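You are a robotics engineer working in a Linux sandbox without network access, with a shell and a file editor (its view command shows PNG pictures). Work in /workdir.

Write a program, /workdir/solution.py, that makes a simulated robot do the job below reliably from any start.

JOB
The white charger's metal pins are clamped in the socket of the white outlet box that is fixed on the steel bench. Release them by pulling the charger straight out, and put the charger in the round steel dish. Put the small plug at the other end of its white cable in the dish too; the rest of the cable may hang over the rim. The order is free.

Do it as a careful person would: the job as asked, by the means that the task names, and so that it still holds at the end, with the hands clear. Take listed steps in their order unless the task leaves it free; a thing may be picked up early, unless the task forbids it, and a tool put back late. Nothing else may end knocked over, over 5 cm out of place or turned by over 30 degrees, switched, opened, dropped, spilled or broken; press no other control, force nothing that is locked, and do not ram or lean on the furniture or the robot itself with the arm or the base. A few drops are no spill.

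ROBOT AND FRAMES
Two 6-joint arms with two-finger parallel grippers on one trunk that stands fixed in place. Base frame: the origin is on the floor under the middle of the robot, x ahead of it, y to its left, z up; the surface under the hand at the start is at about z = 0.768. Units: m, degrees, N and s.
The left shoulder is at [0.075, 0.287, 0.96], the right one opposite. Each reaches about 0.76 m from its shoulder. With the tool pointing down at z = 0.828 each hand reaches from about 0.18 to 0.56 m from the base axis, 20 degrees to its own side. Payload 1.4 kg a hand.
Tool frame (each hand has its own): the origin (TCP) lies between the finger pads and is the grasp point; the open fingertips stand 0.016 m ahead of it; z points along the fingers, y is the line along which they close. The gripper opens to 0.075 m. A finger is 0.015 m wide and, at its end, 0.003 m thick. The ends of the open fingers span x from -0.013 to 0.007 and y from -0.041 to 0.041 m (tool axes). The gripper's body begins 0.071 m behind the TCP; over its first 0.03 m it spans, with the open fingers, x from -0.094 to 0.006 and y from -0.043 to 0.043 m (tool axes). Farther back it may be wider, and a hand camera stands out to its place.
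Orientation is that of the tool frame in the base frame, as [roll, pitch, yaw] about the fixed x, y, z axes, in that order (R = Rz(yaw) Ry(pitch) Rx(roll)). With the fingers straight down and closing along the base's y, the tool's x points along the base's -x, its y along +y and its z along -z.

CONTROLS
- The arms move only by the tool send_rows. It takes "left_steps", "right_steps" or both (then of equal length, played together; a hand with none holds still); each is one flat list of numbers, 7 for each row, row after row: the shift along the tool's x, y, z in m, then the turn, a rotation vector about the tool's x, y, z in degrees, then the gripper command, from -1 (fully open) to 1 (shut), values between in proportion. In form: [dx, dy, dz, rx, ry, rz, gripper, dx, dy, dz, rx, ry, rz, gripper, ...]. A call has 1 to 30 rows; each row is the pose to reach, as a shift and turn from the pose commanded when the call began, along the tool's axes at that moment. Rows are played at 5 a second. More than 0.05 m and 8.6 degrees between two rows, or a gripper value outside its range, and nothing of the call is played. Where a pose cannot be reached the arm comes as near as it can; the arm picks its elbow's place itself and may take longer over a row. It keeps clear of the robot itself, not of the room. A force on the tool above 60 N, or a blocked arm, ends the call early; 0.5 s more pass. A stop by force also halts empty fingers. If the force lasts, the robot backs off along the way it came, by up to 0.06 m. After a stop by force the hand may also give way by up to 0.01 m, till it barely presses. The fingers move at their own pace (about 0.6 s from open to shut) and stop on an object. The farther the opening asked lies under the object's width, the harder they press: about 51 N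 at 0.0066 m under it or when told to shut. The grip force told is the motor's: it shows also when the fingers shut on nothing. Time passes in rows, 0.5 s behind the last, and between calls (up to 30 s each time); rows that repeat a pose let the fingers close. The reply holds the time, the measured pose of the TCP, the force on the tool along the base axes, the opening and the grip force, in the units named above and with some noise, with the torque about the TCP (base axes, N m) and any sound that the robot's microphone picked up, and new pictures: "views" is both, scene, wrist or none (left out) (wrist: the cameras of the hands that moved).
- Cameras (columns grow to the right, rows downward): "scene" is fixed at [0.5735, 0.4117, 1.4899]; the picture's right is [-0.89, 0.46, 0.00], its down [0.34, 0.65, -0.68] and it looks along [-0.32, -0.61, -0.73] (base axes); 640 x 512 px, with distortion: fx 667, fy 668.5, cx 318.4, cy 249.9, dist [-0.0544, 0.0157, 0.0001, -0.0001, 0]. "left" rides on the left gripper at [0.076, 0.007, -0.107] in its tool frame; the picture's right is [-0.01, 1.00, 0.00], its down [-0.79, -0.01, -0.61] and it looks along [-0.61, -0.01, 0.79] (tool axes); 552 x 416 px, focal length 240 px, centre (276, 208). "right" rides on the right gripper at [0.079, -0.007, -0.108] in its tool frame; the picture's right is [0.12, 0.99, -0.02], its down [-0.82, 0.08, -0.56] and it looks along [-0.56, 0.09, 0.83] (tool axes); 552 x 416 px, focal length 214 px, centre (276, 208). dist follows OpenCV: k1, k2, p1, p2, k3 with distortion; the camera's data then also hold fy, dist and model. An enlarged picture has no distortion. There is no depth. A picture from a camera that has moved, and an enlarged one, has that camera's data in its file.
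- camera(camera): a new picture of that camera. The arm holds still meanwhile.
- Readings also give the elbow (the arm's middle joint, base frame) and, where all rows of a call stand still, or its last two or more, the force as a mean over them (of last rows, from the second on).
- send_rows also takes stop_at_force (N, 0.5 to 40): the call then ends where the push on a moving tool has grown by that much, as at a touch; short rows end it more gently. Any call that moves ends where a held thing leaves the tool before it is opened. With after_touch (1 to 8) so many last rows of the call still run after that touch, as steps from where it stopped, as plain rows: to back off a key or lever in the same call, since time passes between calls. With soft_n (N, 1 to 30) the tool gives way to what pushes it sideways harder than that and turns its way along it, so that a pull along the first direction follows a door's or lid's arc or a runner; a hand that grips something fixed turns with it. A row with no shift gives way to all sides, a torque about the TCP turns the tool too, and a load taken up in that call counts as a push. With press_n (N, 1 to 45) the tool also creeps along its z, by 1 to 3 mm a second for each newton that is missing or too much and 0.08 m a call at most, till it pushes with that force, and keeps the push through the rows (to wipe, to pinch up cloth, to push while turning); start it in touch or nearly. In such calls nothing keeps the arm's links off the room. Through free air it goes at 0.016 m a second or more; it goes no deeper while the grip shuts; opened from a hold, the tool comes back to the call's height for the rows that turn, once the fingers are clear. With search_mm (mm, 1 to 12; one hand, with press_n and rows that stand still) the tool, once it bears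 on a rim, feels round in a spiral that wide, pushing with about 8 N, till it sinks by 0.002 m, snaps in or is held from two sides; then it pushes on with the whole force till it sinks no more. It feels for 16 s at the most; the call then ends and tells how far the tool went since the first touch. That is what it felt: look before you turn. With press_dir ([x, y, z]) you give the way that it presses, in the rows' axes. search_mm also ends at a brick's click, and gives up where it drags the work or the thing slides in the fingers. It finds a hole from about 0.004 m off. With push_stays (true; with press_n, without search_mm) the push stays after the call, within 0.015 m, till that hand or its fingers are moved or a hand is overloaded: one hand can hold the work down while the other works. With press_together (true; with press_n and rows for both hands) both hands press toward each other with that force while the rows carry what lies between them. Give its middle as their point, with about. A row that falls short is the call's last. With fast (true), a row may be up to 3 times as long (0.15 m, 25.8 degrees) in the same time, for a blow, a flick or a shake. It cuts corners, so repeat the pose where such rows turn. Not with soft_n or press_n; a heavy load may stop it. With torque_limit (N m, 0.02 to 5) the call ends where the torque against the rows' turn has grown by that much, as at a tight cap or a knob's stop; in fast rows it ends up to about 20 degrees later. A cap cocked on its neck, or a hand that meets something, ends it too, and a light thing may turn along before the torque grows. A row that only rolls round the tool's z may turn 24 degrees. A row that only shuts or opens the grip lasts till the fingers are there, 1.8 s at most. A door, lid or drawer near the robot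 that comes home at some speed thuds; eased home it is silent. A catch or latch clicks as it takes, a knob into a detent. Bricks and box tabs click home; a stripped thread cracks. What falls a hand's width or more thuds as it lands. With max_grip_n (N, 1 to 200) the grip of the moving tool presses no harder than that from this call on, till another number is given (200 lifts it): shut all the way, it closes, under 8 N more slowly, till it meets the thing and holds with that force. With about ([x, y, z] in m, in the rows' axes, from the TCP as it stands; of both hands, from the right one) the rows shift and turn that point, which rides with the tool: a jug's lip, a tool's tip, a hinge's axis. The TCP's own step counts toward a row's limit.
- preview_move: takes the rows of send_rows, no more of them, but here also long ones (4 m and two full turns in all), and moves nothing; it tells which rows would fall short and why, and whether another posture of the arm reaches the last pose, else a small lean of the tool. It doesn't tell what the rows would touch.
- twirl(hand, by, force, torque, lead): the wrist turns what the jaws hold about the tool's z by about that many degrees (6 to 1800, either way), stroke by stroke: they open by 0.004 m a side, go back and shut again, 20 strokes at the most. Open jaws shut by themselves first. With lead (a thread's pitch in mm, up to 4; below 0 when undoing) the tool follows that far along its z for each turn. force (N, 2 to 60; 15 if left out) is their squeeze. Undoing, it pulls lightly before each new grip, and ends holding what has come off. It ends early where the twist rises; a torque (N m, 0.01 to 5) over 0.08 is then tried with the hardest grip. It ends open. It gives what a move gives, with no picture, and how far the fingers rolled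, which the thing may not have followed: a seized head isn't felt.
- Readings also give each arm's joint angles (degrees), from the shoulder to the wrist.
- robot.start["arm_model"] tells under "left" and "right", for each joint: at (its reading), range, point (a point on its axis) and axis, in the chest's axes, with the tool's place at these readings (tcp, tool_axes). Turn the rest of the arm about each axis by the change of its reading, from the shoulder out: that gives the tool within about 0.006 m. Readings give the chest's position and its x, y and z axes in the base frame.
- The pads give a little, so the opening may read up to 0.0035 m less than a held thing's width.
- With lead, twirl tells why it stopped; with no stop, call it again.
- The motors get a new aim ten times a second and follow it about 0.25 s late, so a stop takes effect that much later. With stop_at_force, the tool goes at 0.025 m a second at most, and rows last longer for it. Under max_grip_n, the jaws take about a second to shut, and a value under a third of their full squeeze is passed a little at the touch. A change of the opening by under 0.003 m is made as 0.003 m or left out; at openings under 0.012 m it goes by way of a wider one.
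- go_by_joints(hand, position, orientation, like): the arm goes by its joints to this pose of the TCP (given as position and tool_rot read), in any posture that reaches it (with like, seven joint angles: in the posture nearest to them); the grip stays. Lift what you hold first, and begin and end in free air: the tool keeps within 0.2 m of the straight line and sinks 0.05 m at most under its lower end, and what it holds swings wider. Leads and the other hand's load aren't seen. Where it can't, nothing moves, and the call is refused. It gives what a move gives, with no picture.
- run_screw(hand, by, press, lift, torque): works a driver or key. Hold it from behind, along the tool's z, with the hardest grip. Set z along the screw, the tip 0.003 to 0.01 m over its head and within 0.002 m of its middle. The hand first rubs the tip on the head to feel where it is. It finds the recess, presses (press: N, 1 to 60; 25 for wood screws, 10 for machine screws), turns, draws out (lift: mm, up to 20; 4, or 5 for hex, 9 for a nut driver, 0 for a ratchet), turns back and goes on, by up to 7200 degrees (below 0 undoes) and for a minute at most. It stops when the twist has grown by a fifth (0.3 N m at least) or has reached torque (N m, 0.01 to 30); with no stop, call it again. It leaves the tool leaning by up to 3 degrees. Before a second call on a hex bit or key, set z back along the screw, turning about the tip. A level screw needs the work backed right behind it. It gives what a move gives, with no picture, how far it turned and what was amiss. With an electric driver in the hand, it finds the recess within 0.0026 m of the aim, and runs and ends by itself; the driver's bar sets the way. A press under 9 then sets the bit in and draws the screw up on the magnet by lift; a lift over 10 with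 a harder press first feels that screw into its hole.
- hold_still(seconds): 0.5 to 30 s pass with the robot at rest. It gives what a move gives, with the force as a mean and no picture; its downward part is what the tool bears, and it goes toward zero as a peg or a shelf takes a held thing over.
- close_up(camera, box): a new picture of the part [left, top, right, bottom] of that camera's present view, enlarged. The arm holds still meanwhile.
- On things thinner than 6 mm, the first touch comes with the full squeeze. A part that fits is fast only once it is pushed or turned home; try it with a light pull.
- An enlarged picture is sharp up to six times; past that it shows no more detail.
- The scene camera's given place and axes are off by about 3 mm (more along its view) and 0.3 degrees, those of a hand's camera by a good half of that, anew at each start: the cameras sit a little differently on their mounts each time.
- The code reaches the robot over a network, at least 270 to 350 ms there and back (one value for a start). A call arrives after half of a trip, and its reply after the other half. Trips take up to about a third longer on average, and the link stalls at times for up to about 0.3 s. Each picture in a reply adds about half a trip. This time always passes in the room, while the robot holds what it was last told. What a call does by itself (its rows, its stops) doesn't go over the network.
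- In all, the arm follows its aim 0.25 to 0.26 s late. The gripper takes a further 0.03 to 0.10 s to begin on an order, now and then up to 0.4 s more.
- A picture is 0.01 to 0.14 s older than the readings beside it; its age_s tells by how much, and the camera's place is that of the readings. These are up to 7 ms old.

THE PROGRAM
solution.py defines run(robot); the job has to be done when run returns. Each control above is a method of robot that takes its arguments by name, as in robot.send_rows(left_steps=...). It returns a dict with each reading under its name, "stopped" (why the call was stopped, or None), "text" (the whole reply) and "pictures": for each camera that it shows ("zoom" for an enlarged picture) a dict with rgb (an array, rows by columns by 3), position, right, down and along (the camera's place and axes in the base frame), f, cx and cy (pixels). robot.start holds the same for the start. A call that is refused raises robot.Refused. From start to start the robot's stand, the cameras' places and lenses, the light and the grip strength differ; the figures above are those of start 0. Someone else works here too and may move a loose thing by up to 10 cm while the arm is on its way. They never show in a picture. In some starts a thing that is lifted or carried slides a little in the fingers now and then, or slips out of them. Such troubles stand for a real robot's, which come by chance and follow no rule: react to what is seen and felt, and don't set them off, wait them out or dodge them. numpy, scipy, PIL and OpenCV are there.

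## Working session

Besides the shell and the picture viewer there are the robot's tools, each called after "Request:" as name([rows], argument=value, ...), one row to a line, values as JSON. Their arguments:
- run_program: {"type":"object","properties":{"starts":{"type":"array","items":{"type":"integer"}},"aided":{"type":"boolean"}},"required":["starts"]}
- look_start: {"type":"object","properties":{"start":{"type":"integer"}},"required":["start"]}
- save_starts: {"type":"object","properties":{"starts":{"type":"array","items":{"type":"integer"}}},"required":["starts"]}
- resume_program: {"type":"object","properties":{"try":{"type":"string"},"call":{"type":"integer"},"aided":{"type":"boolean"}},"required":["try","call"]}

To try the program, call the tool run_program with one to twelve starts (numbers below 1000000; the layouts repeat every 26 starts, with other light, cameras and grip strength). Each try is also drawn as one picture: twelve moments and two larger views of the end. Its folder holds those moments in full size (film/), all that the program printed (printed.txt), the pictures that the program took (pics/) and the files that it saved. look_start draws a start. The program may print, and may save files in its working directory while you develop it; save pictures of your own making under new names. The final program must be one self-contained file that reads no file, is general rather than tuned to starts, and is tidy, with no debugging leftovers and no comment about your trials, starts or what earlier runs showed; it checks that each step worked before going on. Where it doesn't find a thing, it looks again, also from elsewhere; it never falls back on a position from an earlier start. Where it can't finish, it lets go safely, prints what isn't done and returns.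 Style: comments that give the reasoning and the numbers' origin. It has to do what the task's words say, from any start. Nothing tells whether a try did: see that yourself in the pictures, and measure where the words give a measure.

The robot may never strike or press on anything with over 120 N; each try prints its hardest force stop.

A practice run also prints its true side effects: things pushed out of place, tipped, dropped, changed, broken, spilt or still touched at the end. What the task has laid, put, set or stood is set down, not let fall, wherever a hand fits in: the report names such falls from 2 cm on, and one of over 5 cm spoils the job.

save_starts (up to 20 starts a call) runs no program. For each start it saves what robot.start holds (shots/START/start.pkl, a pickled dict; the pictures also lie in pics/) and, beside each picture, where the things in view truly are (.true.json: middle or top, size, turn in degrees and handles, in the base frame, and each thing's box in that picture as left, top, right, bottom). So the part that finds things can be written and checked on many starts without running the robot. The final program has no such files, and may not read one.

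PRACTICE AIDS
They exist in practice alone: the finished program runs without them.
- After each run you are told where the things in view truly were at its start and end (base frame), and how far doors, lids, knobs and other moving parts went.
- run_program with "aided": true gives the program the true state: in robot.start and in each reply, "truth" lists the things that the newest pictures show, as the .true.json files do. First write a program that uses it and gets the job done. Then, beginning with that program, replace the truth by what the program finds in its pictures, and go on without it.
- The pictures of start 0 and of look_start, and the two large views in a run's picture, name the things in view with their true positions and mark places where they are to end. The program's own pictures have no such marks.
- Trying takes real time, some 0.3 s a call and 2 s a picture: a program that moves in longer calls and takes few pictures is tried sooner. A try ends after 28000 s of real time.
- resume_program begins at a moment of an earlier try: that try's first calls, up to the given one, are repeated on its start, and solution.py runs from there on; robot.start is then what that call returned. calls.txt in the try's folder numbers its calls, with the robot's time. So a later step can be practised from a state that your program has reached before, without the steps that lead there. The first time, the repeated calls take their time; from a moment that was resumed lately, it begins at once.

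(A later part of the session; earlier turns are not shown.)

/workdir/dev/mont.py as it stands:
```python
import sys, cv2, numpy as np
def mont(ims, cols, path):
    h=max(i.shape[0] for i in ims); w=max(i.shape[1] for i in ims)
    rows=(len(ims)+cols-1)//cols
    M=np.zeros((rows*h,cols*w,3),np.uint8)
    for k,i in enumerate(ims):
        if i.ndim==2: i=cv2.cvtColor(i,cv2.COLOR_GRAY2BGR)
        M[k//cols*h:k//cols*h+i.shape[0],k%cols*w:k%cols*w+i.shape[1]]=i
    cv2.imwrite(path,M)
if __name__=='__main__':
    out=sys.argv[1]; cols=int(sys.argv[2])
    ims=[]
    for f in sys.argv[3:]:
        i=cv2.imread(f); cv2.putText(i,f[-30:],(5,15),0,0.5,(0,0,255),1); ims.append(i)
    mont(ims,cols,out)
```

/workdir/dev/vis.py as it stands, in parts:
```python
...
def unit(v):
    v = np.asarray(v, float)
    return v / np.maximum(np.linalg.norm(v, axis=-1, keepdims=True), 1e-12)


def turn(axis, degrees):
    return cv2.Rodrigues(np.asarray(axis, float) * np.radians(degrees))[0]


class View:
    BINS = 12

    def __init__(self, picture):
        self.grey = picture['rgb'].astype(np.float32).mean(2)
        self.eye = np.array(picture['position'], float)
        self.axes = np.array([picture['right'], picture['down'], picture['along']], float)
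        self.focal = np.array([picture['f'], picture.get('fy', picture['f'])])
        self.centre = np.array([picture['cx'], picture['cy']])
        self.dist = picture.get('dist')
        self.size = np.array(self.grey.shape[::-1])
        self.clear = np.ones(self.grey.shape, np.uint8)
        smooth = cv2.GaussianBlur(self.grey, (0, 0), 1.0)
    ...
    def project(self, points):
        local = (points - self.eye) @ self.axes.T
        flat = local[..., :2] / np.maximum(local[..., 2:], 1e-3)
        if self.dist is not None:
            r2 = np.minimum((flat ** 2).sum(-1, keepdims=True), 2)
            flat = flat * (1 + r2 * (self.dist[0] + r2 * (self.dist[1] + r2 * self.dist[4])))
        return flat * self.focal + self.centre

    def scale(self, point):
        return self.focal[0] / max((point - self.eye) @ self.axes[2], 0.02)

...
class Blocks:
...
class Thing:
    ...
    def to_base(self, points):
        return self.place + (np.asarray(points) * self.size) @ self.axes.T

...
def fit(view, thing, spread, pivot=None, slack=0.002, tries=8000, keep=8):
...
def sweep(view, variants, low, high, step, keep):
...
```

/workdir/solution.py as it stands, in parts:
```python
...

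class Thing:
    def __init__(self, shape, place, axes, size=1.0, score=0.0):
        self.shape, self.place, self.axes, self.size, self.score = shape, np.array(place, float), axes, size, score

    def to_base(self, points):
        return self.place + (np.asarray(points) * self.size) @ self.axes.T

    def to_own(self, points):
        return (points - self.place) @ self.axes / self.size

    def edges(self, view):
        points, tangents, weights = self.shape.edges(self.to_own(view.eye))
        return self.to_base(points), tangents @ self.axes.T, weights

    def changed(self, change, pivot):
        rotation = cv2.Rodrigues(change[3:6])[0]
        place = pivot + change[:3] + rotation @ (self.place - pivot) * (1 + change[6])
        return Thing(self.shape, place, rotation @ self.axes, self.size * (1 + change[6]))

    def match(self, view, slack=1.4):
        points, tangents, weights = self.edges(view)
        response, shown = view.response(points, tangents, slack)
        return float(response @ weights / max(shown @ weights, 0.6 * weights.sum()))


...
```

View /workdir/dev/m0.png

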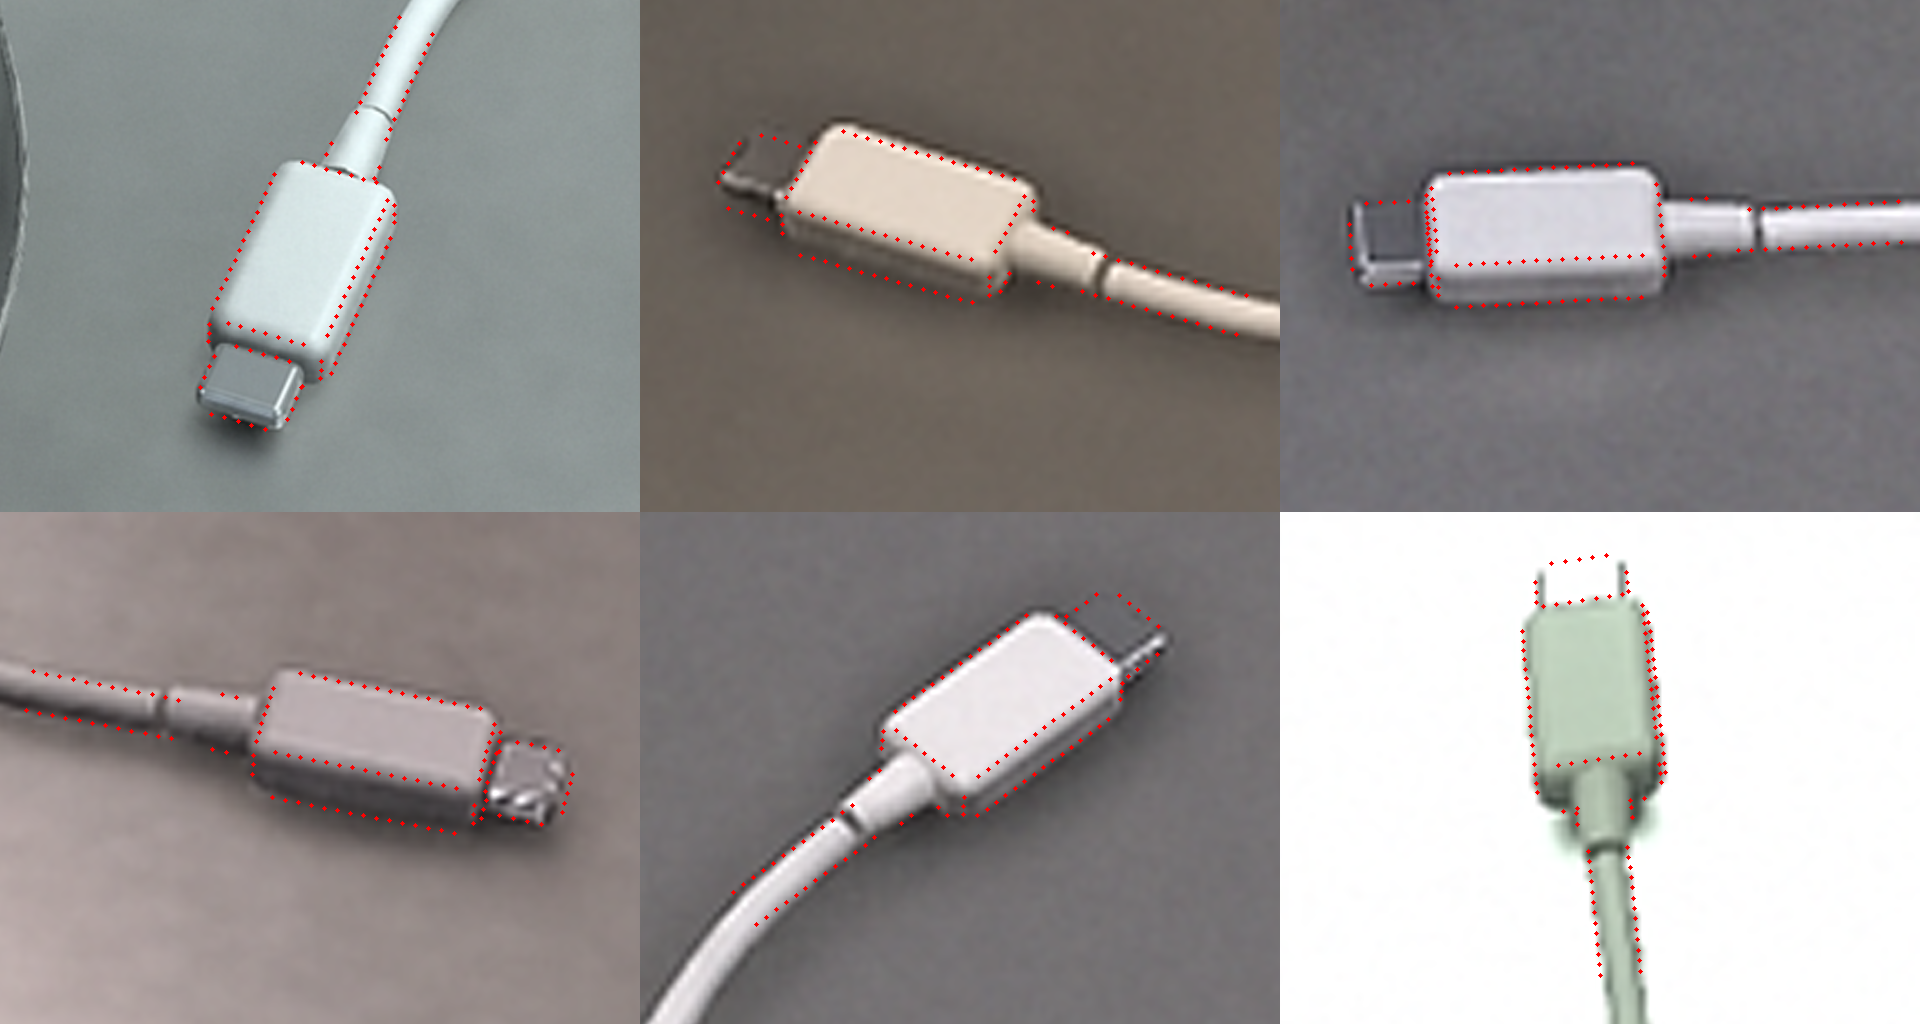

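```bash
cd /workdir; cp dev/mot.py dev/mot_old.py; cp dev/vis.py dev/vis_old.py; cat > dev/mot.py <<'EOF'


# ---------------------------------------------------------------------------------------------- arms

class Trouble(Exception):
    """A step did not work out. The job answers by letting go safely and looking again."""


class Arm:
    """Closed-form kinematics. Angles in degrees: swing, lift, elbow, wrist pitch, wrist yaw, spin."""

    def __init__(self, start, name):
        model = start['arm_model'][name]
        real = np.any(model['axis'], axis=1)
        chest, origin = np.array(start['chest axes']), np.array(start['chest position'])
        points, axes = np.array(model['point'])[real] @ chest + origin, unit(np.array(model['axis'])[real] @ chest)
        tcp, tool = np.array(model['tcp']) @ chest + origin, (np.array(model['tool_axes']) @ chest).T
        self.base, shoulder, elbow, wrist = points[:4]
        cross = points[5] + axes[5] * ((points[4] - points[5]) @ axes[5])  # where the last two axes meet
        self.cross = (cross - tcp) @ tool
        self.shoulder = np.array([np.hypot(*(shoulder - self.base)[:2]), shoulder[2]])
        self.links = np.linalg.norm([elbow - shoulder, wrist - elbow, cross - wrist], axis=1)
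        side = unit(np.cross(Z, cross - self.base))
        sense = np.sign((axes * [Z, side, side, side, np.cross(cross - wrist, side), -tool[:, 2]]).sum(1))
        travel = np.array(model['range'])[real] - np.array(model['at'])[real, None]
        self.low, self.high = np.sort(self.solve(tcp, tool)[0][:, None] + sense[:, None] * travel).T

    def solve(self, place, axes):
        """Angles for tool poses, and the reach left in m. Beyond its reach the arm points at the pose."""
        upper, fore, short = self.links
        cross = place + axes @ self.cross
        flat = (cross - self.base) * [1, 1, 0]
        side = np.cross(Z, unit(flat))
        finger, wing = axes[..., 2], -axes[..., 0]
        link = unit(finger - dot(finger, side)[..., None] * side)
        ahead = np.cross(link, side)
        spin = np.arctan2(dot(np.cross(wing, ahead), finger), dot(wing, ahead))
        pitch = np.pi - np.arctan2(dot(link, unit(flat)), -link[..., 2])
        out = np.linalg.norm(flat, axis=-1) - short * np.sin(pitch) - self.shoulder[0]
        up = cross[..., 2] - short * np.cos(pitch) - self.shoulder[1]
        span = np.hypot(out, up)
        bend = np.arccos(np.clip((span ** 2 - upper ** 2 - fore ** 2) / (2 * upper * fore), -1, 0.99))
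        lift = np.arctan2(out, up) - np.arctan2(fore * np.sin(bend), upper + fore * np.cos(bend))
        angles = [np.radians(bearing(flat)), lift, bend, pitch - lift - bend, np.arcsin(dot(finger, side)), spin]
        return np.degrees(np.stack(angles, -1)), upper + fore - span

    def pose(self, angles):
        slopes = np.radians(np.cumsum(angles[1:4]))
        out, up = self.shoulder + np.array([np.sin(slopes), np.cos(slopes)]) @ self.links
        swing = turn(Z, angles[0])
        axes = swing @ turn(Y, angles[1:4].sum()) @ turn(X, -angles[4]) @ turn(Z, -angles[5])
        return self.base * [1, 1, 0] + swing @ [out, 0, up] - axes @ self.cross, axes

    def jacobian(self, angles, point):
        """Shift (m) of a point given in the tool frame, and turn (degrees), per degree of each joint."""
        place, axes = self.pose(angles)
        nudged = [self.pose(angles + 1e-3 * joint) for joint in np.eye(6)]
        return np.transpose([np.r_[p - place + (a - axes) @ point, turn_of(a @ axes.T)] for p, a in nudged]) / 1e-3


class Hand:
    """One arm with its gripper and camera.

    The fingers truly lie millimetres and degrees from where they are read. That error is kept as `bias`:
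    an offset for each joint, which carries over from posture to posture, and a shift, which takes up the
    scene camera's own error. All poses that go in and out are true ones in this sense.
    """

    def __init__(self, robot, name):
        self.robot, self.name, self.arm = robot, name, Arm(robot.start, name)
        self.bias = np.zeros(9)
        self.doubt = np.diag([1, 3, 5, 5, 3, 3, 0.005, 0.005, 0.005]) ** 2
        self.calibrated = False
        self.load = None  # the held Thing, in the tool frame
        self.note(robot.start)
        self.aim, self.opening = self.joints, self.width
        place, axes = self.arm.pose(self.joints)
        self.picture = robot.start['pictures'][name]
        self.mount = np.array([self.picture['position'] - place, *(self.picture[k] for k in View.AXES)]) @ axes

    def note(self, reply):
        self.reply = reply
        axes = Rotation.from_euler('xyz', reply[self.name + '_tool_rot'], degrees=True).as_matrix()
        self.joints = self.arm.solve(np.array(reply[self.name + '_position']), axes)[0]
        self.width = reply[self.name + '_grip_width']

    def pose(self, joints=None):
        place, axes = self.arm.pose((self.joints if joints is None else joints) + self.bias[:6])
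        return place + self.bias[6:], axes

    def joints_for(self, place, axes):
        return self.arm.solve(place - self.bias[6:], axes)[0] - self.bias[:6]

    def spare(self, place, axes):
        """How far poses are inside the arm's range, in m; a degree of joint travel counts as 2.5 mm."""
        angles, reach = self.arm.solve(place - self.bias[6:], axes)
        angles = angles - self.bias[:6]
        return np.minimum(reach, 0.0025 * np.minimum(angles - self.arm.low, self.arm.high - angles).min(-1))

    def learn(self, seen, known, point):
        """Kalman update of the bias: a fixed thing that is `known` was `seen` by the hand's camera."""
        for _ in range(2):  # the second round removes what the linearisation left
            place, axes = self.pose()
            local = seen.within(place, axes)
            slopes = np.c_[self.arm.jacobian(self.joints + self.bias[:6], local.to_base(point)), np.eye(6, 3)]
            miss = np.r_[known.to_base(point) - seen.to_base(point), turn_of(known.axes @ seen.axes.T)]
            self.doubt = self.doubt + np.diag([0.2] * 6 + [0.0015] * 3) ** 2
            noise = np.diag([0.001] * 3 + [0.7] * 3) ** 2
            gain = self.doubt @ slopes.T @ np.linalg.inv(slopes @ self.doubt @ slopes.T + noise)
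            self.bias, self.doubt = self.bias + gain @ miss, self.doubt - gain @ slopes @ self.doubt
            seen = local.carried(*self.pose())
        self.calibrated = True

    def body(self, opening):
        """Point clouds in the tool frame: the two fingers, the camera (a 42 mm block) and any load."""
        x, z, thick = np.concatenate([np.linspace(a, b, 3, endpoint=False) for a, b in zip(FINGER, FINGER[1:])]).T
        finger = np.r_[np.c_[x, opening / 2 + 0 * x, z], np.c_[x, opening / 2 + thick, z]]
        camera = self.mount[0] + lattice([-0.03, -0.022, -0.025], [0.03, 0.022, 0.003]) @ self.mount[1:]
        return [camera, finger, finger * [1, -1, 1]] + ([self.load.body()] if self.load else [])

    def view(self, picture=None):
        """A picture of this hand's camera at its true pose, with the fingers and the load masked."""
        place, axes = self.pose()
        eye, *ways = self.mount @ axes.T
        view = View({**(picture or self.picture), 'position': place + eye, **dict(zip(View.AXES, ways))})
        for cloud in self.body(self.width)[1:] + [lattice([-0.094, -0.05, -0.12], [0.006, 0.05, -0.066])]:
            view.hide(place + cloud @ axes.T)
        return view

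    def play(self, path, **options):
        """Sends joint aims as rows. They are kept off the joints' ends and off the straight elbow."""
        path = np.clip(path, np.maximum(self.arm.low + 2, [-180, -180, 8, -180, -180, -180]), self.arm.high - 2)
        longest = np.array([0.045, 8.0]) * (3 if options.get('fast') else 1)  # just under a row's limits
        steps = []
        for start, end in zip([self.aim, *path], path):
            (p, a), (q, b) = self.arm.pose(start), self.arm.pose(end)
            count = int((np.linalg.norm([q - p, turn_of(a.T @ b)], axis=1) / longest).max()) + 1
            steps += list(np.linspace(start, end, count + 1)[1:])
        squeeze = np.clip(1 - 2 * self.opening / FULL_OPENING, -1, 1)
        for first in range(0, len(steps), 30):
            part = steps[first:first + 30]
            origin, frame = self.arm.pose(self.aim)
            rows = [[*(p - origin) @ frame, *turn_of(frame.T @ a), squeeze] for p, a in map(self.arm.pose, part)]
            self.note(self.robot.send_rows(**{self.name + '_steps': np.ravel(rows).tolist()}, **options))
            self.aim = part[-1]
            if self.reply['stopped'] or 'out of reach' in self.reply['text']:
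                self.aim = self.joints
                raise Trouble(self.reply['stopped'] or 'a pose was out of reach')

    def go(self, place, axes, pace=0.03, within=None):
        """Moves the TCP in a straight line, `pace` m a row. With `within`, makes up for the joints' friction."""
        goal, start = self.joints_for(place, axes), self.pose(self.aim)[0]
        count = int(max(np.linalg.norm(place - start) / pace, np.abs(goal - self.aim).max() / 8)) + 2
        path = [self.joints_for(p, self.pose(q)[1])
                for p, q in zip(np.linspace(start, place, count), np.linspace(self.aim, goal, count))]
        self.play(path[1:] + [goal] * 2)
        for _ in range(5 if within else 0):
            if np.linalg.norm(place - self.pose()[0]) < within:
                break
            self.play([self.aim + np.clip(goal - self.joints, -1.5, 1.5)] * 2)

    def grip(self, opening):
        self.opening = opening
        self.play([self.aim] * 4)
EOF
python3 - <<'EOF'
s=open('/workdir/dev/vis.py').read()
s=s.replace('''

class View:
    BINS = 12
''','''

def turn_of(matrix):
    return Rotation.from_matrix(matrix).as_rotvec(degrees=True)


def dot(a, b):
    return (a * b).sum(-1)


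def bearing(v):
    return np.degrees(np.arctan2(v[..., 1], v[..., 0]))


def wrap(degrees):
    return (degrees + 180) % 360 - 180


def grid(*values):
    return np.stack(np.meshgrid(*values, indexing='ij'), -1).reshape(-1, len(values))


def lattice(low, high):
    return grid(*np.linspace(low, high, 3).T)


def upright(heading, lean=0.0, roll=0.0):
    angles = np.stack(np.broadcast_arrays(heading, roll, np.negative(lean)), -1)
    return Rotation.from_euler('ZXY', angles, degrees=True).as_matrix() * [-1, 1, -1]


FULL_OPENING = 0.075
FINGER = np.array([[0.006, -0.1, 0.025], [0.006, -0.058, 0.025], [0.006, -0.029, 0.011], [0.006, -0.008, 0.007], [0.005, 0.015, 0.003], [-0.011, 0.013, 0.003], [-0.03, -0.005, 0.007],
 [-0.05, -0.024, 0.01], [-0.07, -0.038, 0.014], [-0.09, -0.046, 0.018], [-0.094, -0.1, 0.025]])


class View:
    BINS = 12
    AXES = 'right', 'down', 'along'
''')
s=s.replace('''    def scale(self, point):''','''    def hide(self, points):
        hull = cv2.convexHull(np.clip(self.project(points), -2e4, 2e4).astype(np.int32))
        cv2.fillConvexPoly(self.clear, hull, 0)
        cv2.polylines(self.clear, [hull], True, 0, int(self.focal[0] * 0.04))

    def scale(self, point):''')
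open('/workdir/dev/vis.py','w').write(s+'\n')
EOF
cat > dev/t5.py <<'EOF'
exec(open('dev/vis.py').read()); exec(open('dev/mot.py').read())
import pickle
st=pickle.load(open('shots/3/start.pkl','rb'))
class R: start=st
ims=[]
for h in ('left','right'):
    H=Hand(R,h); print(H.arm.low,H.arm.high,H.arm.links,H.arm.shoulder,H.arm.cross,H.mount)
    q=np.array([20,40,50,60,25,-70.]); print(H.arm.solve(*H.arm.pose(q)),H.pose(),st[h+'_position'])
    v=H.view(); im=st['pictures'][h]['rgb'][...,::-1].copy(); im[v.clear==0,2]=160; ims.append(im)
cv2.imwrite('dev/m0.png',np.hstack(ims))
L=pickle.load(open('runs/005_start25/log.pkl','rb'))
z=[r['pictures']['zoom'] for n,a,r in L if n=='close_up'][0]; s=L[0][2]['pictures']['scene']
print({k:v for k,v in z.items() if k!='rgb'},{k:v for k,v in s.items() if k!='rgb'})
EOF
python3 dev/t5.py
```

```text
[-173.00954799  -87.99905473  -11.7424368   -74.25864185  -87.99892975
 -117.99614536] [147.99045201 118.00094527 161.2575632  101.74135815  88.00107025
 118.00385464] [0.26404651 0.25224833 0.07394967] [0.01998224 0.96      ] [-4.39850635e-02 -3.60767971e-05 -1.66265890e-01] [[ 7.86040691e-02  9.33434970e-04 -1.08819525e-01]
 [-7.24625871e-02  9.96187932e-01  4.79331485e-02]
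 [-7.54927823e-01 -2.32907515e-02 -6.55364367e-01]
 [-6.51763068e-01 -8.36599340e-02  7.53778328e-01]]
(array([ 20.,  40.,  50.,  60.,  25., -70.]), np.float64(0.048346241271575885)) (array([0.3062, 0.1315, 0.9937]), array([[-9.99998477e-01,  1.74519811e-03, -2.13226781e-05],
       [ 1.74532837e-03,  9.99923847e-01, -1.22169822e-02],
       [-2.18208831e-16, -1.22170008e-02, -9.99925370e-01]])) [0.3062, 0.1315, 0.9937]
[-148.00524732  -88.02706557  -11.74545766  -74.22574882  -87.99683499
 -117.99567258] [172.99475268 117.97293443 161.25454234 101.77425118  88.00316501
 118.00432742] [0.2639446  0.25228803 0.07398165] [0.02001449 0.96      ] [-4.39138594e-02  8.83786851e-06 -1.66323540e-01] [[ 8.17000000e-02 -5.23191515e-03 -1.10039207e-01]
 [ 2.99000000e-02  9.98721242e-01 -4.25287034e-02]
 [-8.20400000e-01  1.92675368e-04 -5.71912592e-01]
 [-5.71200000e-01  5.19823380e-02  8.19182865e-01]]
(array([ 20.,  40.,  50.,  60.,  25., -70.]), np.float64(0.04834104298457914)) (array([ 0.3318, -0.213 ,  0.9929]), array([[-1.00000000e+00,  7.97510183e-17, -3.25153064e-16],
       [ 9.83700869e-17,  9.99975631e-01,  6.98126030e-03],
       [ 3.25986952e-16,  6.98126030e-03, -9.99975631e-01]])) [0.3318, -0.213, 0.9929]
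{'position': array([ 0.955 , -0.1738,  1.3429]), 'right': array([0.2912, 0.9567, 0.    ]), 'down': array([ 0.5688, -0.1731, -0.804 ]), 'along': array([-0.7692,  0.2341, -0.5946]), 'f': 2146.2, 'cx': 272.1, 'cy': 180.1, 'age_s': 0.033} {'position': array([ 0.955 , -0.1738,  1.3429]), 'right': array([0.2912, 0.9567, 0.    ]), 'down': array([ 0.5688, -0.1731, -0.804 ]), 'along': array([-0.7692,  0.2341, -0.5946]), 'f': 588.9, 'cx': 316.4, 'cy': 259.3, 'fy': 587.8, 'dist': array([-0.0444,  0.0022,  0.0006,  0.0008,  0.    ]), 'model': 'radial', 'age_s': 0.034}
```

View /workdir/dev/m0.png

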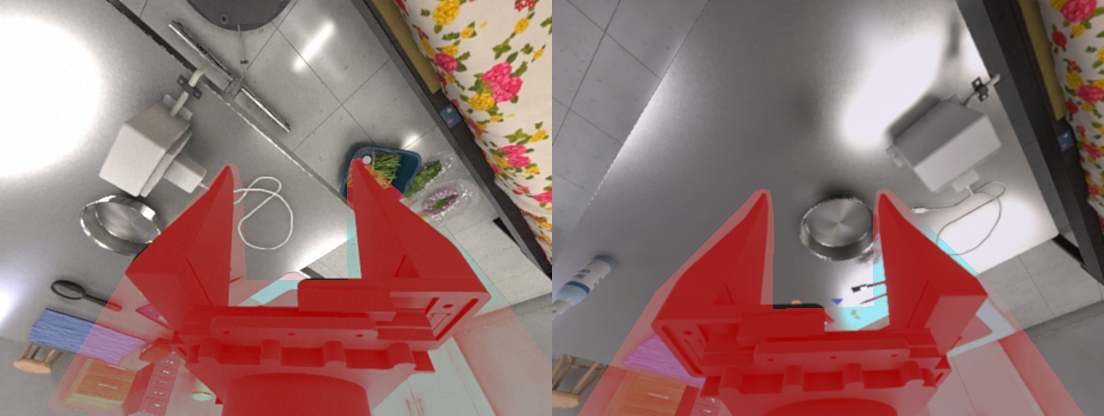

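```bash
cd /workdir; sed -i 's/\[0.006, 0.05, -0.066\]/[0.006, 0.05, -0.06]/' dev/mot.py; cat > dev/t6.py <<'EOF'
import sys,time; sys.path.insert(0,'dev')
exec(open('dev/vis.py').read()); exec(open('dev/mot.py').read())
import pickle
from mont import mont
np.set_printoptions(precision=2,suppress=True,linewidth=200)
PLUG=Blocks([(-0.0104,0.0104,0.0057,0,0.0064,0.0013,1,0.6),(-0.0178,-0.0104,0.0041,0.002,0.0044,0.001,0.5,0),(0.009,0.02,0.0021,0.001,0.0052,0.002,1.3,0),(0.017,0.034,0.0015,0.001,0.004,0.0014,0.8,0)],0.0015)
for run,k in [(f'005_start{s}',1) for s in (6,13,14,15,25,29)]:
    L=pickle.load(open(f'runs/{run}/log.pkl','rb')); T={}
    for n,a,r in L[:8]: T.update({t['name']:t for t in r.get('truth',[])})
    t=T['charging plug'];B=turn(Z,t['yaw']-90); P=np.array(t['centre'])+B@[-0.005,0,-0.0035]
    for p,half in (([r['pictures']['zoom'] for n,a,r in L if n=='close_up'][k],0.17),([r['pictures']['scene'] for n,a,r in L if n=='camera' and a['camera']=='scene'][0],0.25)):
        v=View(p); t0=time.time()
        c=sweep(v,[Thing(PLUG,P[2]*Z,turn(Z,y)) for y in range(0,360,10)],P-half,P+half,0.0012,16); t1=time.time()
        f=[fit(v,x,np.array([.001,.001,0,0,0,4,0]),slack=0.0007,tries=100,keep=1) for x in c]
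        print(run,round(t1-t0,1),round(time.time()-t1,1),' '.join(('*' if np.linalg.norm(b.place-P)<0.015 and b.axes[:,0]@B[:,0]>.9 else '')+f'{a.score:.2f}/{b.score:.2f}' for a,b in sorted(zip(c,f),key=lambda x:-x[1].score)[:8]))
EOF
OMP_NUM_THREADS=1 python3 dev/t6.py
```

```text
005_start6 1.2 0.4 0.36/0.42 0.39/0.41 *0.34/0.41 0.37/0.41 0.38/0.40 0.35/0.40 0.36/0.38 0.34/0.38
005_start6 2.5 0.4 0.45/0.52 0.37/0.47 0.39/0.44 0.38/0.42 0.38/0.40 0.39/0.40 0.37/0.39 0.39/0.39
005_start13 1.1 0.4 *0.40/0.49 0.29/0.31 0.29/0.30 0.29/0.30 0.36/0.30 0.30/0.30 0.29/0.29 0.36/0.28
005_start13 2.5 0.4 0.35/0.46 0.35/0.45 0.34/0.45 0.40/0.45 0.34/0.44 0.34/0.43 0.33/0.42 *0.34/0.41
005_start14 1.2 0.4 0.37/0.39 0.36/0.35 0.35/0.35 0.36/0.35 0.35/0.34 0.37/0.34 0.35/0.34 0.35/0.33
005_start14 2.5 0.4 0.37/0.44 0.36/0.42 *0.36/0.41 0.34/0.41 0.34/0.41 0.35/0.41 0.34/0.40 0.35/0.39
005_start15 1.3 0.4 0.35/0.42 0.32/0.40 *0.33/0.39 0.32/0.38 0.38/0.37 0.32/0.36 0.32/0.36 0.33/0.36
005_start15 2.7 0.4 0.50/0.56 0.49/0.52 0.44/0.50 0.44/0.50 0.44/0.50 0.41/0.49 0.45/0.47 0.42/0.46
005_start25 1.2 0.4 *0.39/0.47 0.38/0.41 0.39/0.41 0.38/0.40 0.35/0.39 0.39/0.39 0.39/0.38 0.40/0.38
005_start25 2.5 0.4 0.42/0.48 0.41/0.47 0.41/0.45 0.42/0.45 *0.38/0.44 0.37/0.44 0.41/0.43 0.38/0.42
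005_start29 1.3 0.4 0.41/0.45 0.39/0.43 0.38/0.42 0.40/0.42 0.40/0.42 *0.37/0.41 0.40/0.41 0.36/0.40
005_start29 2.9 0.4 0.42/0.50 0.41/0.50 0.42/0.48 0.44/0.48 0.39/0.47 0.42/0.46 0.39/0.46 0.38/0.46
```

```bash
cd /workdir; cat > dev/vis.py <<'EOF'
from dataclasses import dataclass, replace
from functools import cached_property

import cv2
import numpy as np
from scipy.spatial.transform import Rotation

X, Y, Z = np.eye(3)
FULL_OPENING = 0.075
FINGER = np.array([[0.006, -0.1, 0.025], [0.006, -0.058, 0.025], [0.006, -0.029, 0.011], [0.006, -0.008, 0.007],
                   [0.005, 0.015, 0.003], [-0.011, 0.013, 0.003], [-0.03, -0.005, 0.007], [-0.05, -0.024, 0.01],
                   [-0.07, -0.038, 0.014], [-0.09, -0.046, 0.018], [-0.094, -0.1, 0.025]])


# ------------------------------------------------------------------------------------------ geometry

def unit(v):
    return v / np.maximum(np.linalg.norm(v, axis=-1, keepdims=True), 1e-12)


def dot(a, b):
    return (a * b).sum(-1)


def flat(v):
    """The length of vectors as seen from above."""
    return np.hypot(v[..., 0], v[..., 1])


def bearing(v):
    return np.degrees(np.arctan2(v[..., 1], v[..., 0]))


def wrap(degrees):
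    return (degrees + 180) % 360 - 180


def turn(axis, degrees):
    return cv2.Rodrigues(axis * np.radians(degrees))[0]


def turn_of(matrix):
    return Rotation.from_matrix(matrix).as_rotvec(degrees=True)


def grid(*values):
    """All combinations of the values, one to a row."""
    return np.stack(np.meshgrid(*values, indexing='ij'), -1).reshape(-1, len(values))


def lattice(low, high):
    return grid(*np.linspace(low, high, 3).T)


def upright(heading, lean=0.0, roll=0.0):
    """Tool axes with the fingers down and their wings (tool -x) toward the heading, which the tips lean to."""
    angles = np.stack(np.broadcast_arrays(heading, roll, np.negative(lean)), -1)
    return Rotation.from_euler('ZXY', angles, degrees=True).as_matrix() * [-1, 1, -1]


# ------------------------------------------------------------------------------------------ pictures

class View:
    """A picture with its camera. Only edges are used: on glaring steel, white may look light or dark."""

    AXES = 'right', 'down', 'along'
    BINS = 12

    def __init__(self, picture):
        self.grey = picture['rgb'].astype(np.float32).mean(2)
        self.eye = np.array(picture['position'], float)
        self.axes = np.array([picture[name] for name in self.AXES], float)
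        self.focal = np.array([picture['f'], picture.get('fy', picture['f'])])
        self.centre = np.array([picture['cx'], picture['cy']])
        self.dist = picture.get('dist')
        self.size = np.array(self.grey.shape[::-1])
        self.clear = np.ones(self.grey.shape, np.uint8)
        smooth = cv2.GaussianBlur(self.grey, (0, 0), 1.0)
        self.slope = np.dstack([cv2.Scharr(smooth, -1, 1, 0), cv2.Scharr(smooth, -1, 0, 1)]) / 32
        self.faint = max(3 * np.median(np.linalg.norm(self.slope, axis=2)), 1.0)  # what the grain reaches
        self.fields = {}

    def project(self, points):
        local = (points - self.eye) @ self.axes.T
        plane = local[..., :2] / np.maximum(local[..., 2:], 1e-3)
        if self.dist is not None:
            r2 = np.minimum((plane ** 2).sum(-1, keepdims=True), 2)
            plane = plane * (1 + r2 * (self.dist[0] + r2 * (self.dist[1] + r2 * self.dist[4])))
        return plane * self.focal + self.centre

    def scale(self, point):
        """Pixels to the metre at that point."""
        return self.focal[0] / max((point - self.eye) @ self.axes[2], 0.02)

    def hide(self, points):
        """Marks what a convex body covers as telling nothing."""
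        hull = cv2.convexHull(np.clip(self.project(points), -2e4, 2e4).astype(np.int32))
        cv2.fillConvexPoly(self.clear, hull, 0)
        cv2.polylines(self.clear, [hull], True, 0, int(self.focal[0] * 0.04))

    def index(self, pixels, margin=2):
        """Rows, columns, and whether the picture shows these pixels."""
        at = np.rint(pixels).astype(int)
        inside = ((at >= margin) & (at < self.size - margin)).all(-1)
        at = at * inside[..., None]
        return at[..., 1], at[..., 0], inside & (self.clear[at[..., 1], at[..., 0]] > 0)

    def field(self, slack):
        """For each pixel and direction, how surely an edge runs that way within `slack` pixels."""
        slack = round(2 ** (round(2 * np.log2(max(slack, 1))) / 2), 1)
        if slack not in self.fields:
            steep = np.linalg.norm(self.slope, axis=2)
            whole = [np.rint(self.slope[..., k] * 64).astype(np.int16) for k in (0, 1)]
            thin = cv2.Canny(*whole, 32 * self.faint, 32 * self.faint, L2gradient=True)
            angle = np.arctan2(self.slope[..., 0], -self.slope[..., 1])
            strength = (thin > 0) * self.clear * steep ** 2 / (steep ** 2 + self.faint ** 2)
            layers = [strength * np.cos(angle - np.pi * k / self.BINS) ** 16 for k in range(self.BINS)]
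            layers = [cv2.GaussianBlur(layer.astype(np.float32), (0, 0), slack) for layer in layers]
            layers = np.minimum(np.dstack(layers) * slack * np.sqrt(2 * np.pi), 1)
            self.fields[slack] = layers - layers.mean(2, keepdims=True)  # clutter has no one direction
        return self.fields[slack]

    def response(self, points, tangents, slack):
        pixels = self.project(points)
        way = self.project(points + 0.001 * tangents) - pixels
        k = np.rint(bearing(way) * self.BINS / 180).astype(int) % self.BINS
        rows, columns, shown = self.index(pixels)
        return self.field(slack)[rows, columns, k] * shown, shown

    def nearest_edges(self, points, tangents, reach):
        """For bits of outline: their pixels, their normals, how far along these an edge lies, and how good it is."""
        pixels = self.project(points)
        normal = unit(self.project(points + 0.001 * tangents) - pixels)[:, ::-1] * [1, -1]
        steps = np.arange(-np.ceil(2 * reach) - 1, np.ceil(2 * reach) + 1.1, 0.5)
        probes = (pixels[:, None] + steps[:, None] * normal[:, None]).astype(np.float32)
        slope = cv2.remap(self.slope, probes, None, cv2.INTER_LINEAR, borderMode=cv2.BORDER_REPLICATE)
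        across = dot(slope, normal[:, None]) ** 2
        good = across / (across + self.faint ** 2) * (across / (dot(slope, slope) + 1e-9)) ** 6
        good[:, 1:-1] *= (across[:, 1:-1] >= across[:, :-2]) & (across[:, 1:-1] > across[:, 2:])
        good[:, [0, -1]] = 0
        good *= np.exp(-0.5 * (steps / reach) ** 2)
        return pixels, normal, steps[good.argmax(1)], good.max(1) * self.index(pixels)[2]


# -------------------------------------------------------------------------------------------- things

class Blocks:
    """A shape of rounded blocks, each (x from, x to, half width, z from, z to, edge radius, weight)."""

    def __init__(self, blocks, spacing):
        self.limits = np.array([[[b[0], -b[2], b[3]], [b[1], b[2], b[4]]] for b in blocks])
        rows = []
        for number, ((low, high), (*_, radius, weight)) in enumerate(zip(self.limits, blocks)):
            half = (high - low) / 2 - radius
            for k, a, b in grid([0, 1, 2], [-1, 1], [-1, 1]):
                along, first, second = np.roll(np.eye(3), -k, 0) * [[1], [a], [b]]
                count = round(2 * half[k] / spacing)
                for share in (2 * np.arange(count) + 1) / max(count, 1) - 1:
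                    core = (low + high) / 2 + half * (first + second + share * along)
                    rows.append([*core, *along, *first, *second, radius, weight, number])
        rows = np.array(rows)
        self.core, self.along, self.first, self.second = np.split(rows[:, :12], 4, 1)
        self.radius, self.weight, self.owner = rows[:, 12:].T
        side = np.where(self.along[:, 0] > 0, self.core[:, 1] > 0, 2 + (self.core[:, 0] > 0))
        self.side = np.where(self.owner == 0, side, np.where(self.core[:, 0] > 0, 4, 2))

    def edges(self, eye):
        """Points, directions and weights of the edges seen from the eye. Inner creases are often faint."""
        sight = unit(eye - self.core) + 1e-9
        a, b = dot(self.first, sight)[:, None], dot(self.second, sight)[:, None]
        crease = (a > 0) & (b > 0)
        outward = unit(np.where(crease, self.first + self.second, self.first * abs(b) + self.second * abs(a)))
        points = self.core + self.radius[:, None] * outward
        weights = self.weight * np.where(crease, 0.5, (a > 0) | (b > 0))[:, 0]
        for number, (low, high) in enumerate(self.limits):
            t = (np.array([low + 0.0004, high - 0.0004])[:, None] - points) / sight
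            enter, leave = t.min(0).max(1), t.max(0).min(1)
            weights = weights * ((self.owner == number) | (leave < np.maximum(enter, 0)))
        seen = weights > 0
        self.seen = seen
        return points[seen], self.along[seen], weights[seen]
EOF
python3 - <<'EOF'
s=open('/workdir/dev/vis_old.py').read()
open('/workdir/dev/vis.py','a').write('\n\n'+s[s.index('class Thing'):s.index('OUTLET=')])
EOF
cat > dev/t6.py <<'EOF'
import sys,time; sys.path.insert(0,'dev')
exec(open('dev/vis.py').read()); exec(open('dev/mot.py').read())
import pickle
from mont import mont
np.set_printoptions(precision=2,suppress=True,linewidth=200)
PL=Blocks([(-0.0104,0.0104,0.0057,0,0.0064,0.0013,1),(-0.0178,-0.0104,0.0041,0.002,0.0044,0.001,0.3),(0.009,0.02,0.0021,0.001,0.0052,0.002,1.3),(0.017,0.034,0.0015,0.001,0.004,0.0014,0.8)],0.0015)
class G:
    def edges(s,eye):
        p,t,w=PL.edges(eye); side=PL.side[PL.seen]
        w=w/np.bincount(side,w)[side]
        k=side<2
        gp=p[k]+np.sign(p[k,:1]+1e-6)*X*0.0135
        mid=grid(np.linspace(-0.007,0.007,5),[-0.002,0.002],[0.0064])
        return np.r_[p,gp,mid,mid],np.r_[t,t[k],[X]*10,[Y]*10],np.r_[w,-w[k]*0.7,[-0.12]*10,[-0.08]*10]
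PLUG=G()
ims=[]
for run,k in [(f'005_start{s}',1) for s in (6,13,14,15,25,29)]:
    L=pickle.load(open(f'runs/{run}/log.pkl','rb')); T={}
    for n,a,r in L[:8]: T.update({t['name']:t for t in r.get('truth',[])})
    t=T['charging plug'];B=turn(Z,t['yaw']-90); P=np.array(t['centre'])+B@[-0.005,0,-0.0035]
    for p,half in (([r['pictures']['zoom'] for n,a,r in L if n=='close_up'][k],0.2),):
        v=View(p); t0=time.time()
        c=sweep(v,[Thing(PLUG,P[2]*Z,turn(Z,y)) for y in range(0,360,10)],P-half,P+half,0.001,30); t1=time.time()
        out=[]
        for rank,x in enumerate(c):
            x.shape=PL; b=fit(v,x,np.array([.001,.001,0,0,0,4,0]),slack=0.0007,tries=100,keep=1)
            pts,tg,w=b.edges(v); side=PL.side[PL.seen]; r=v.response(pts,tg,1.4)[0]; g=np.bincount(side,w*r)/np.bincount(side,w)
            top=v.grey[v.index(v.project(b.to_base(grid(np.linspace(-0.008,0.008,7),np.linspace(-0.0035,0.0035,5),[0.0064]))))[:2]]
            cab=v.grey[v.index(v.project(b.to_base(grid(np.linspace(0.013,0.028,7),[0],[0.0045]))))[:2]]
            out.append((np.exp(np.log(np.maximum(g,0.02)).mean()),'*' if np.linalg.norm(b.place-P)<0.015 and b.axes[:,0]@B[:,0]>.9 else ' ',rank,round(float(x.score),2),g,np.array([top.mean(),top.std()/top.mean(),np.median(cab)/top.mean()]),b))
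        print(run)
        for o in sorted(out,key=lambda o:-o[0])[:4]:
            print('  %.2f'%o[0],*o[1:-1]); b=o[-1]
            u=v.project(b.to_base([0.005,0,0])); m=3500/v.scale(b.place); M=np.array([[m,0,110-m*u[0]],[0,m,110-m*u[1]]]); im=cv2.warpAffine(p['rgb'][...,::-1].copy(),M,(220,220))
            for w in v.project(b.edges(v)[0])[::2]: cv2.circle(im,tuple((M@np.r_[w,1]).round().astype(int)),1,(0,0,255),-1)
            ims.append(im)
mont(ims,8,'dev/m0.png')
EOF
OMP_NUM_THREADS=1 python3 dev/t6.py
```

```text
005_start6
  0.38 * 0 0.82 [0.44 0.61 0.29 0.2  0.52] [212.52   0.01   0.99]
  0.33   1 0.74 [0.46 0.63 0.28 0.22 0.2 ] [36.99  0.06  3.08]
  0.27   4 0.62 [0.51 0.2  0.28 0.18 0.29] [40.32  0.07  3.24]
  0.23   15 0.58 [ 0.31  0.45  0.44 -0.11  0.56] [106.85   0.18   0.51]
005_start13
  0.38 * 0 0.97 [0.52 0.67 0.34 0.12 0.58] [217.87   0.02   0.99]
  0.20   21 0.52 [0.74 0.04 0.15 0.19 0.45] [157.85   0.13   1.06]
  0.20 * 5 0.55 [ 0.48  0.45  0.25 -0.06  0.3 ] [181.28   0.31   1.18]
  0.20   10 0.54 [0.08 0.73 0.07 0.18 0.41] [161.05   0.08   0.78]
005_start14
  0.33 * 0 0.89 [0.67 0.28 0.23 0.22 0.44] [180.29   0.02   0.88]
  0.23   1 0.76 [0.62 0.22 0.02 0.56 0.47] [133.1    0.37   0.42]
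  0.23   10 0.54 [0.29 0.55 0.03 0.31 0.37] [25.96  0.33  6.02]
  0.23   2 0.71 [ 0.56  0.23  0.5  -0.11  0.5 ] [135.9    0.24   0.39]
005_start15
  0.31   1 0.81 [0.29 0.5  0.29 0.16 0.4 ] [216.32   0.13   1.05]
  0.28   3 0.7 [0.44 0.39 0.25 0.09 0.48] [213.36   0.15   0.98]
  0.28   6 0.67 [0.35 0.45 0.18 0.11 0.48] [214.6    0.16   0.98]
  0.27 * 0 0.89 [0.74 0.27 0.34 0.04 0.5 ] [232.7    0.01   1.  ]
005_start25
  0.41   1 0.79 [0.65 0.71 0.26 0.21 0.49] [141.9    0.18   1.04]
  0.40 * 0 0.79 [0.46 0.69 0.32 0.18 0.57] [220.65   0.04   1.08]
  0.40   2 0.78 [0.64 0.7  0.25 0.19 0.47] [141.9    0.17   1.04]
  0.35   14 0.56 [0.56 0.66 0.23 0.14 0.46] [141.49   0.16   1.06]
005_start29
  0.35 * 0 1.0 [0.65 0.56 0.2  0.17 0.44] [197.66   0.02   0.95]
  0.21   5 0.64 [ 0.19  0.77  0.23 -0.07  0.67] [165.05   0.05   0.94]
  0.21   9 0.63 [ 0.22  0.76  0.18 -0.08  0.65] [164.45   0.05   0.95]
  0.21   12 0.58 [ 0.56  0.61  0.1  -0.16  0.56] [133.12   0.3    1.24]
```

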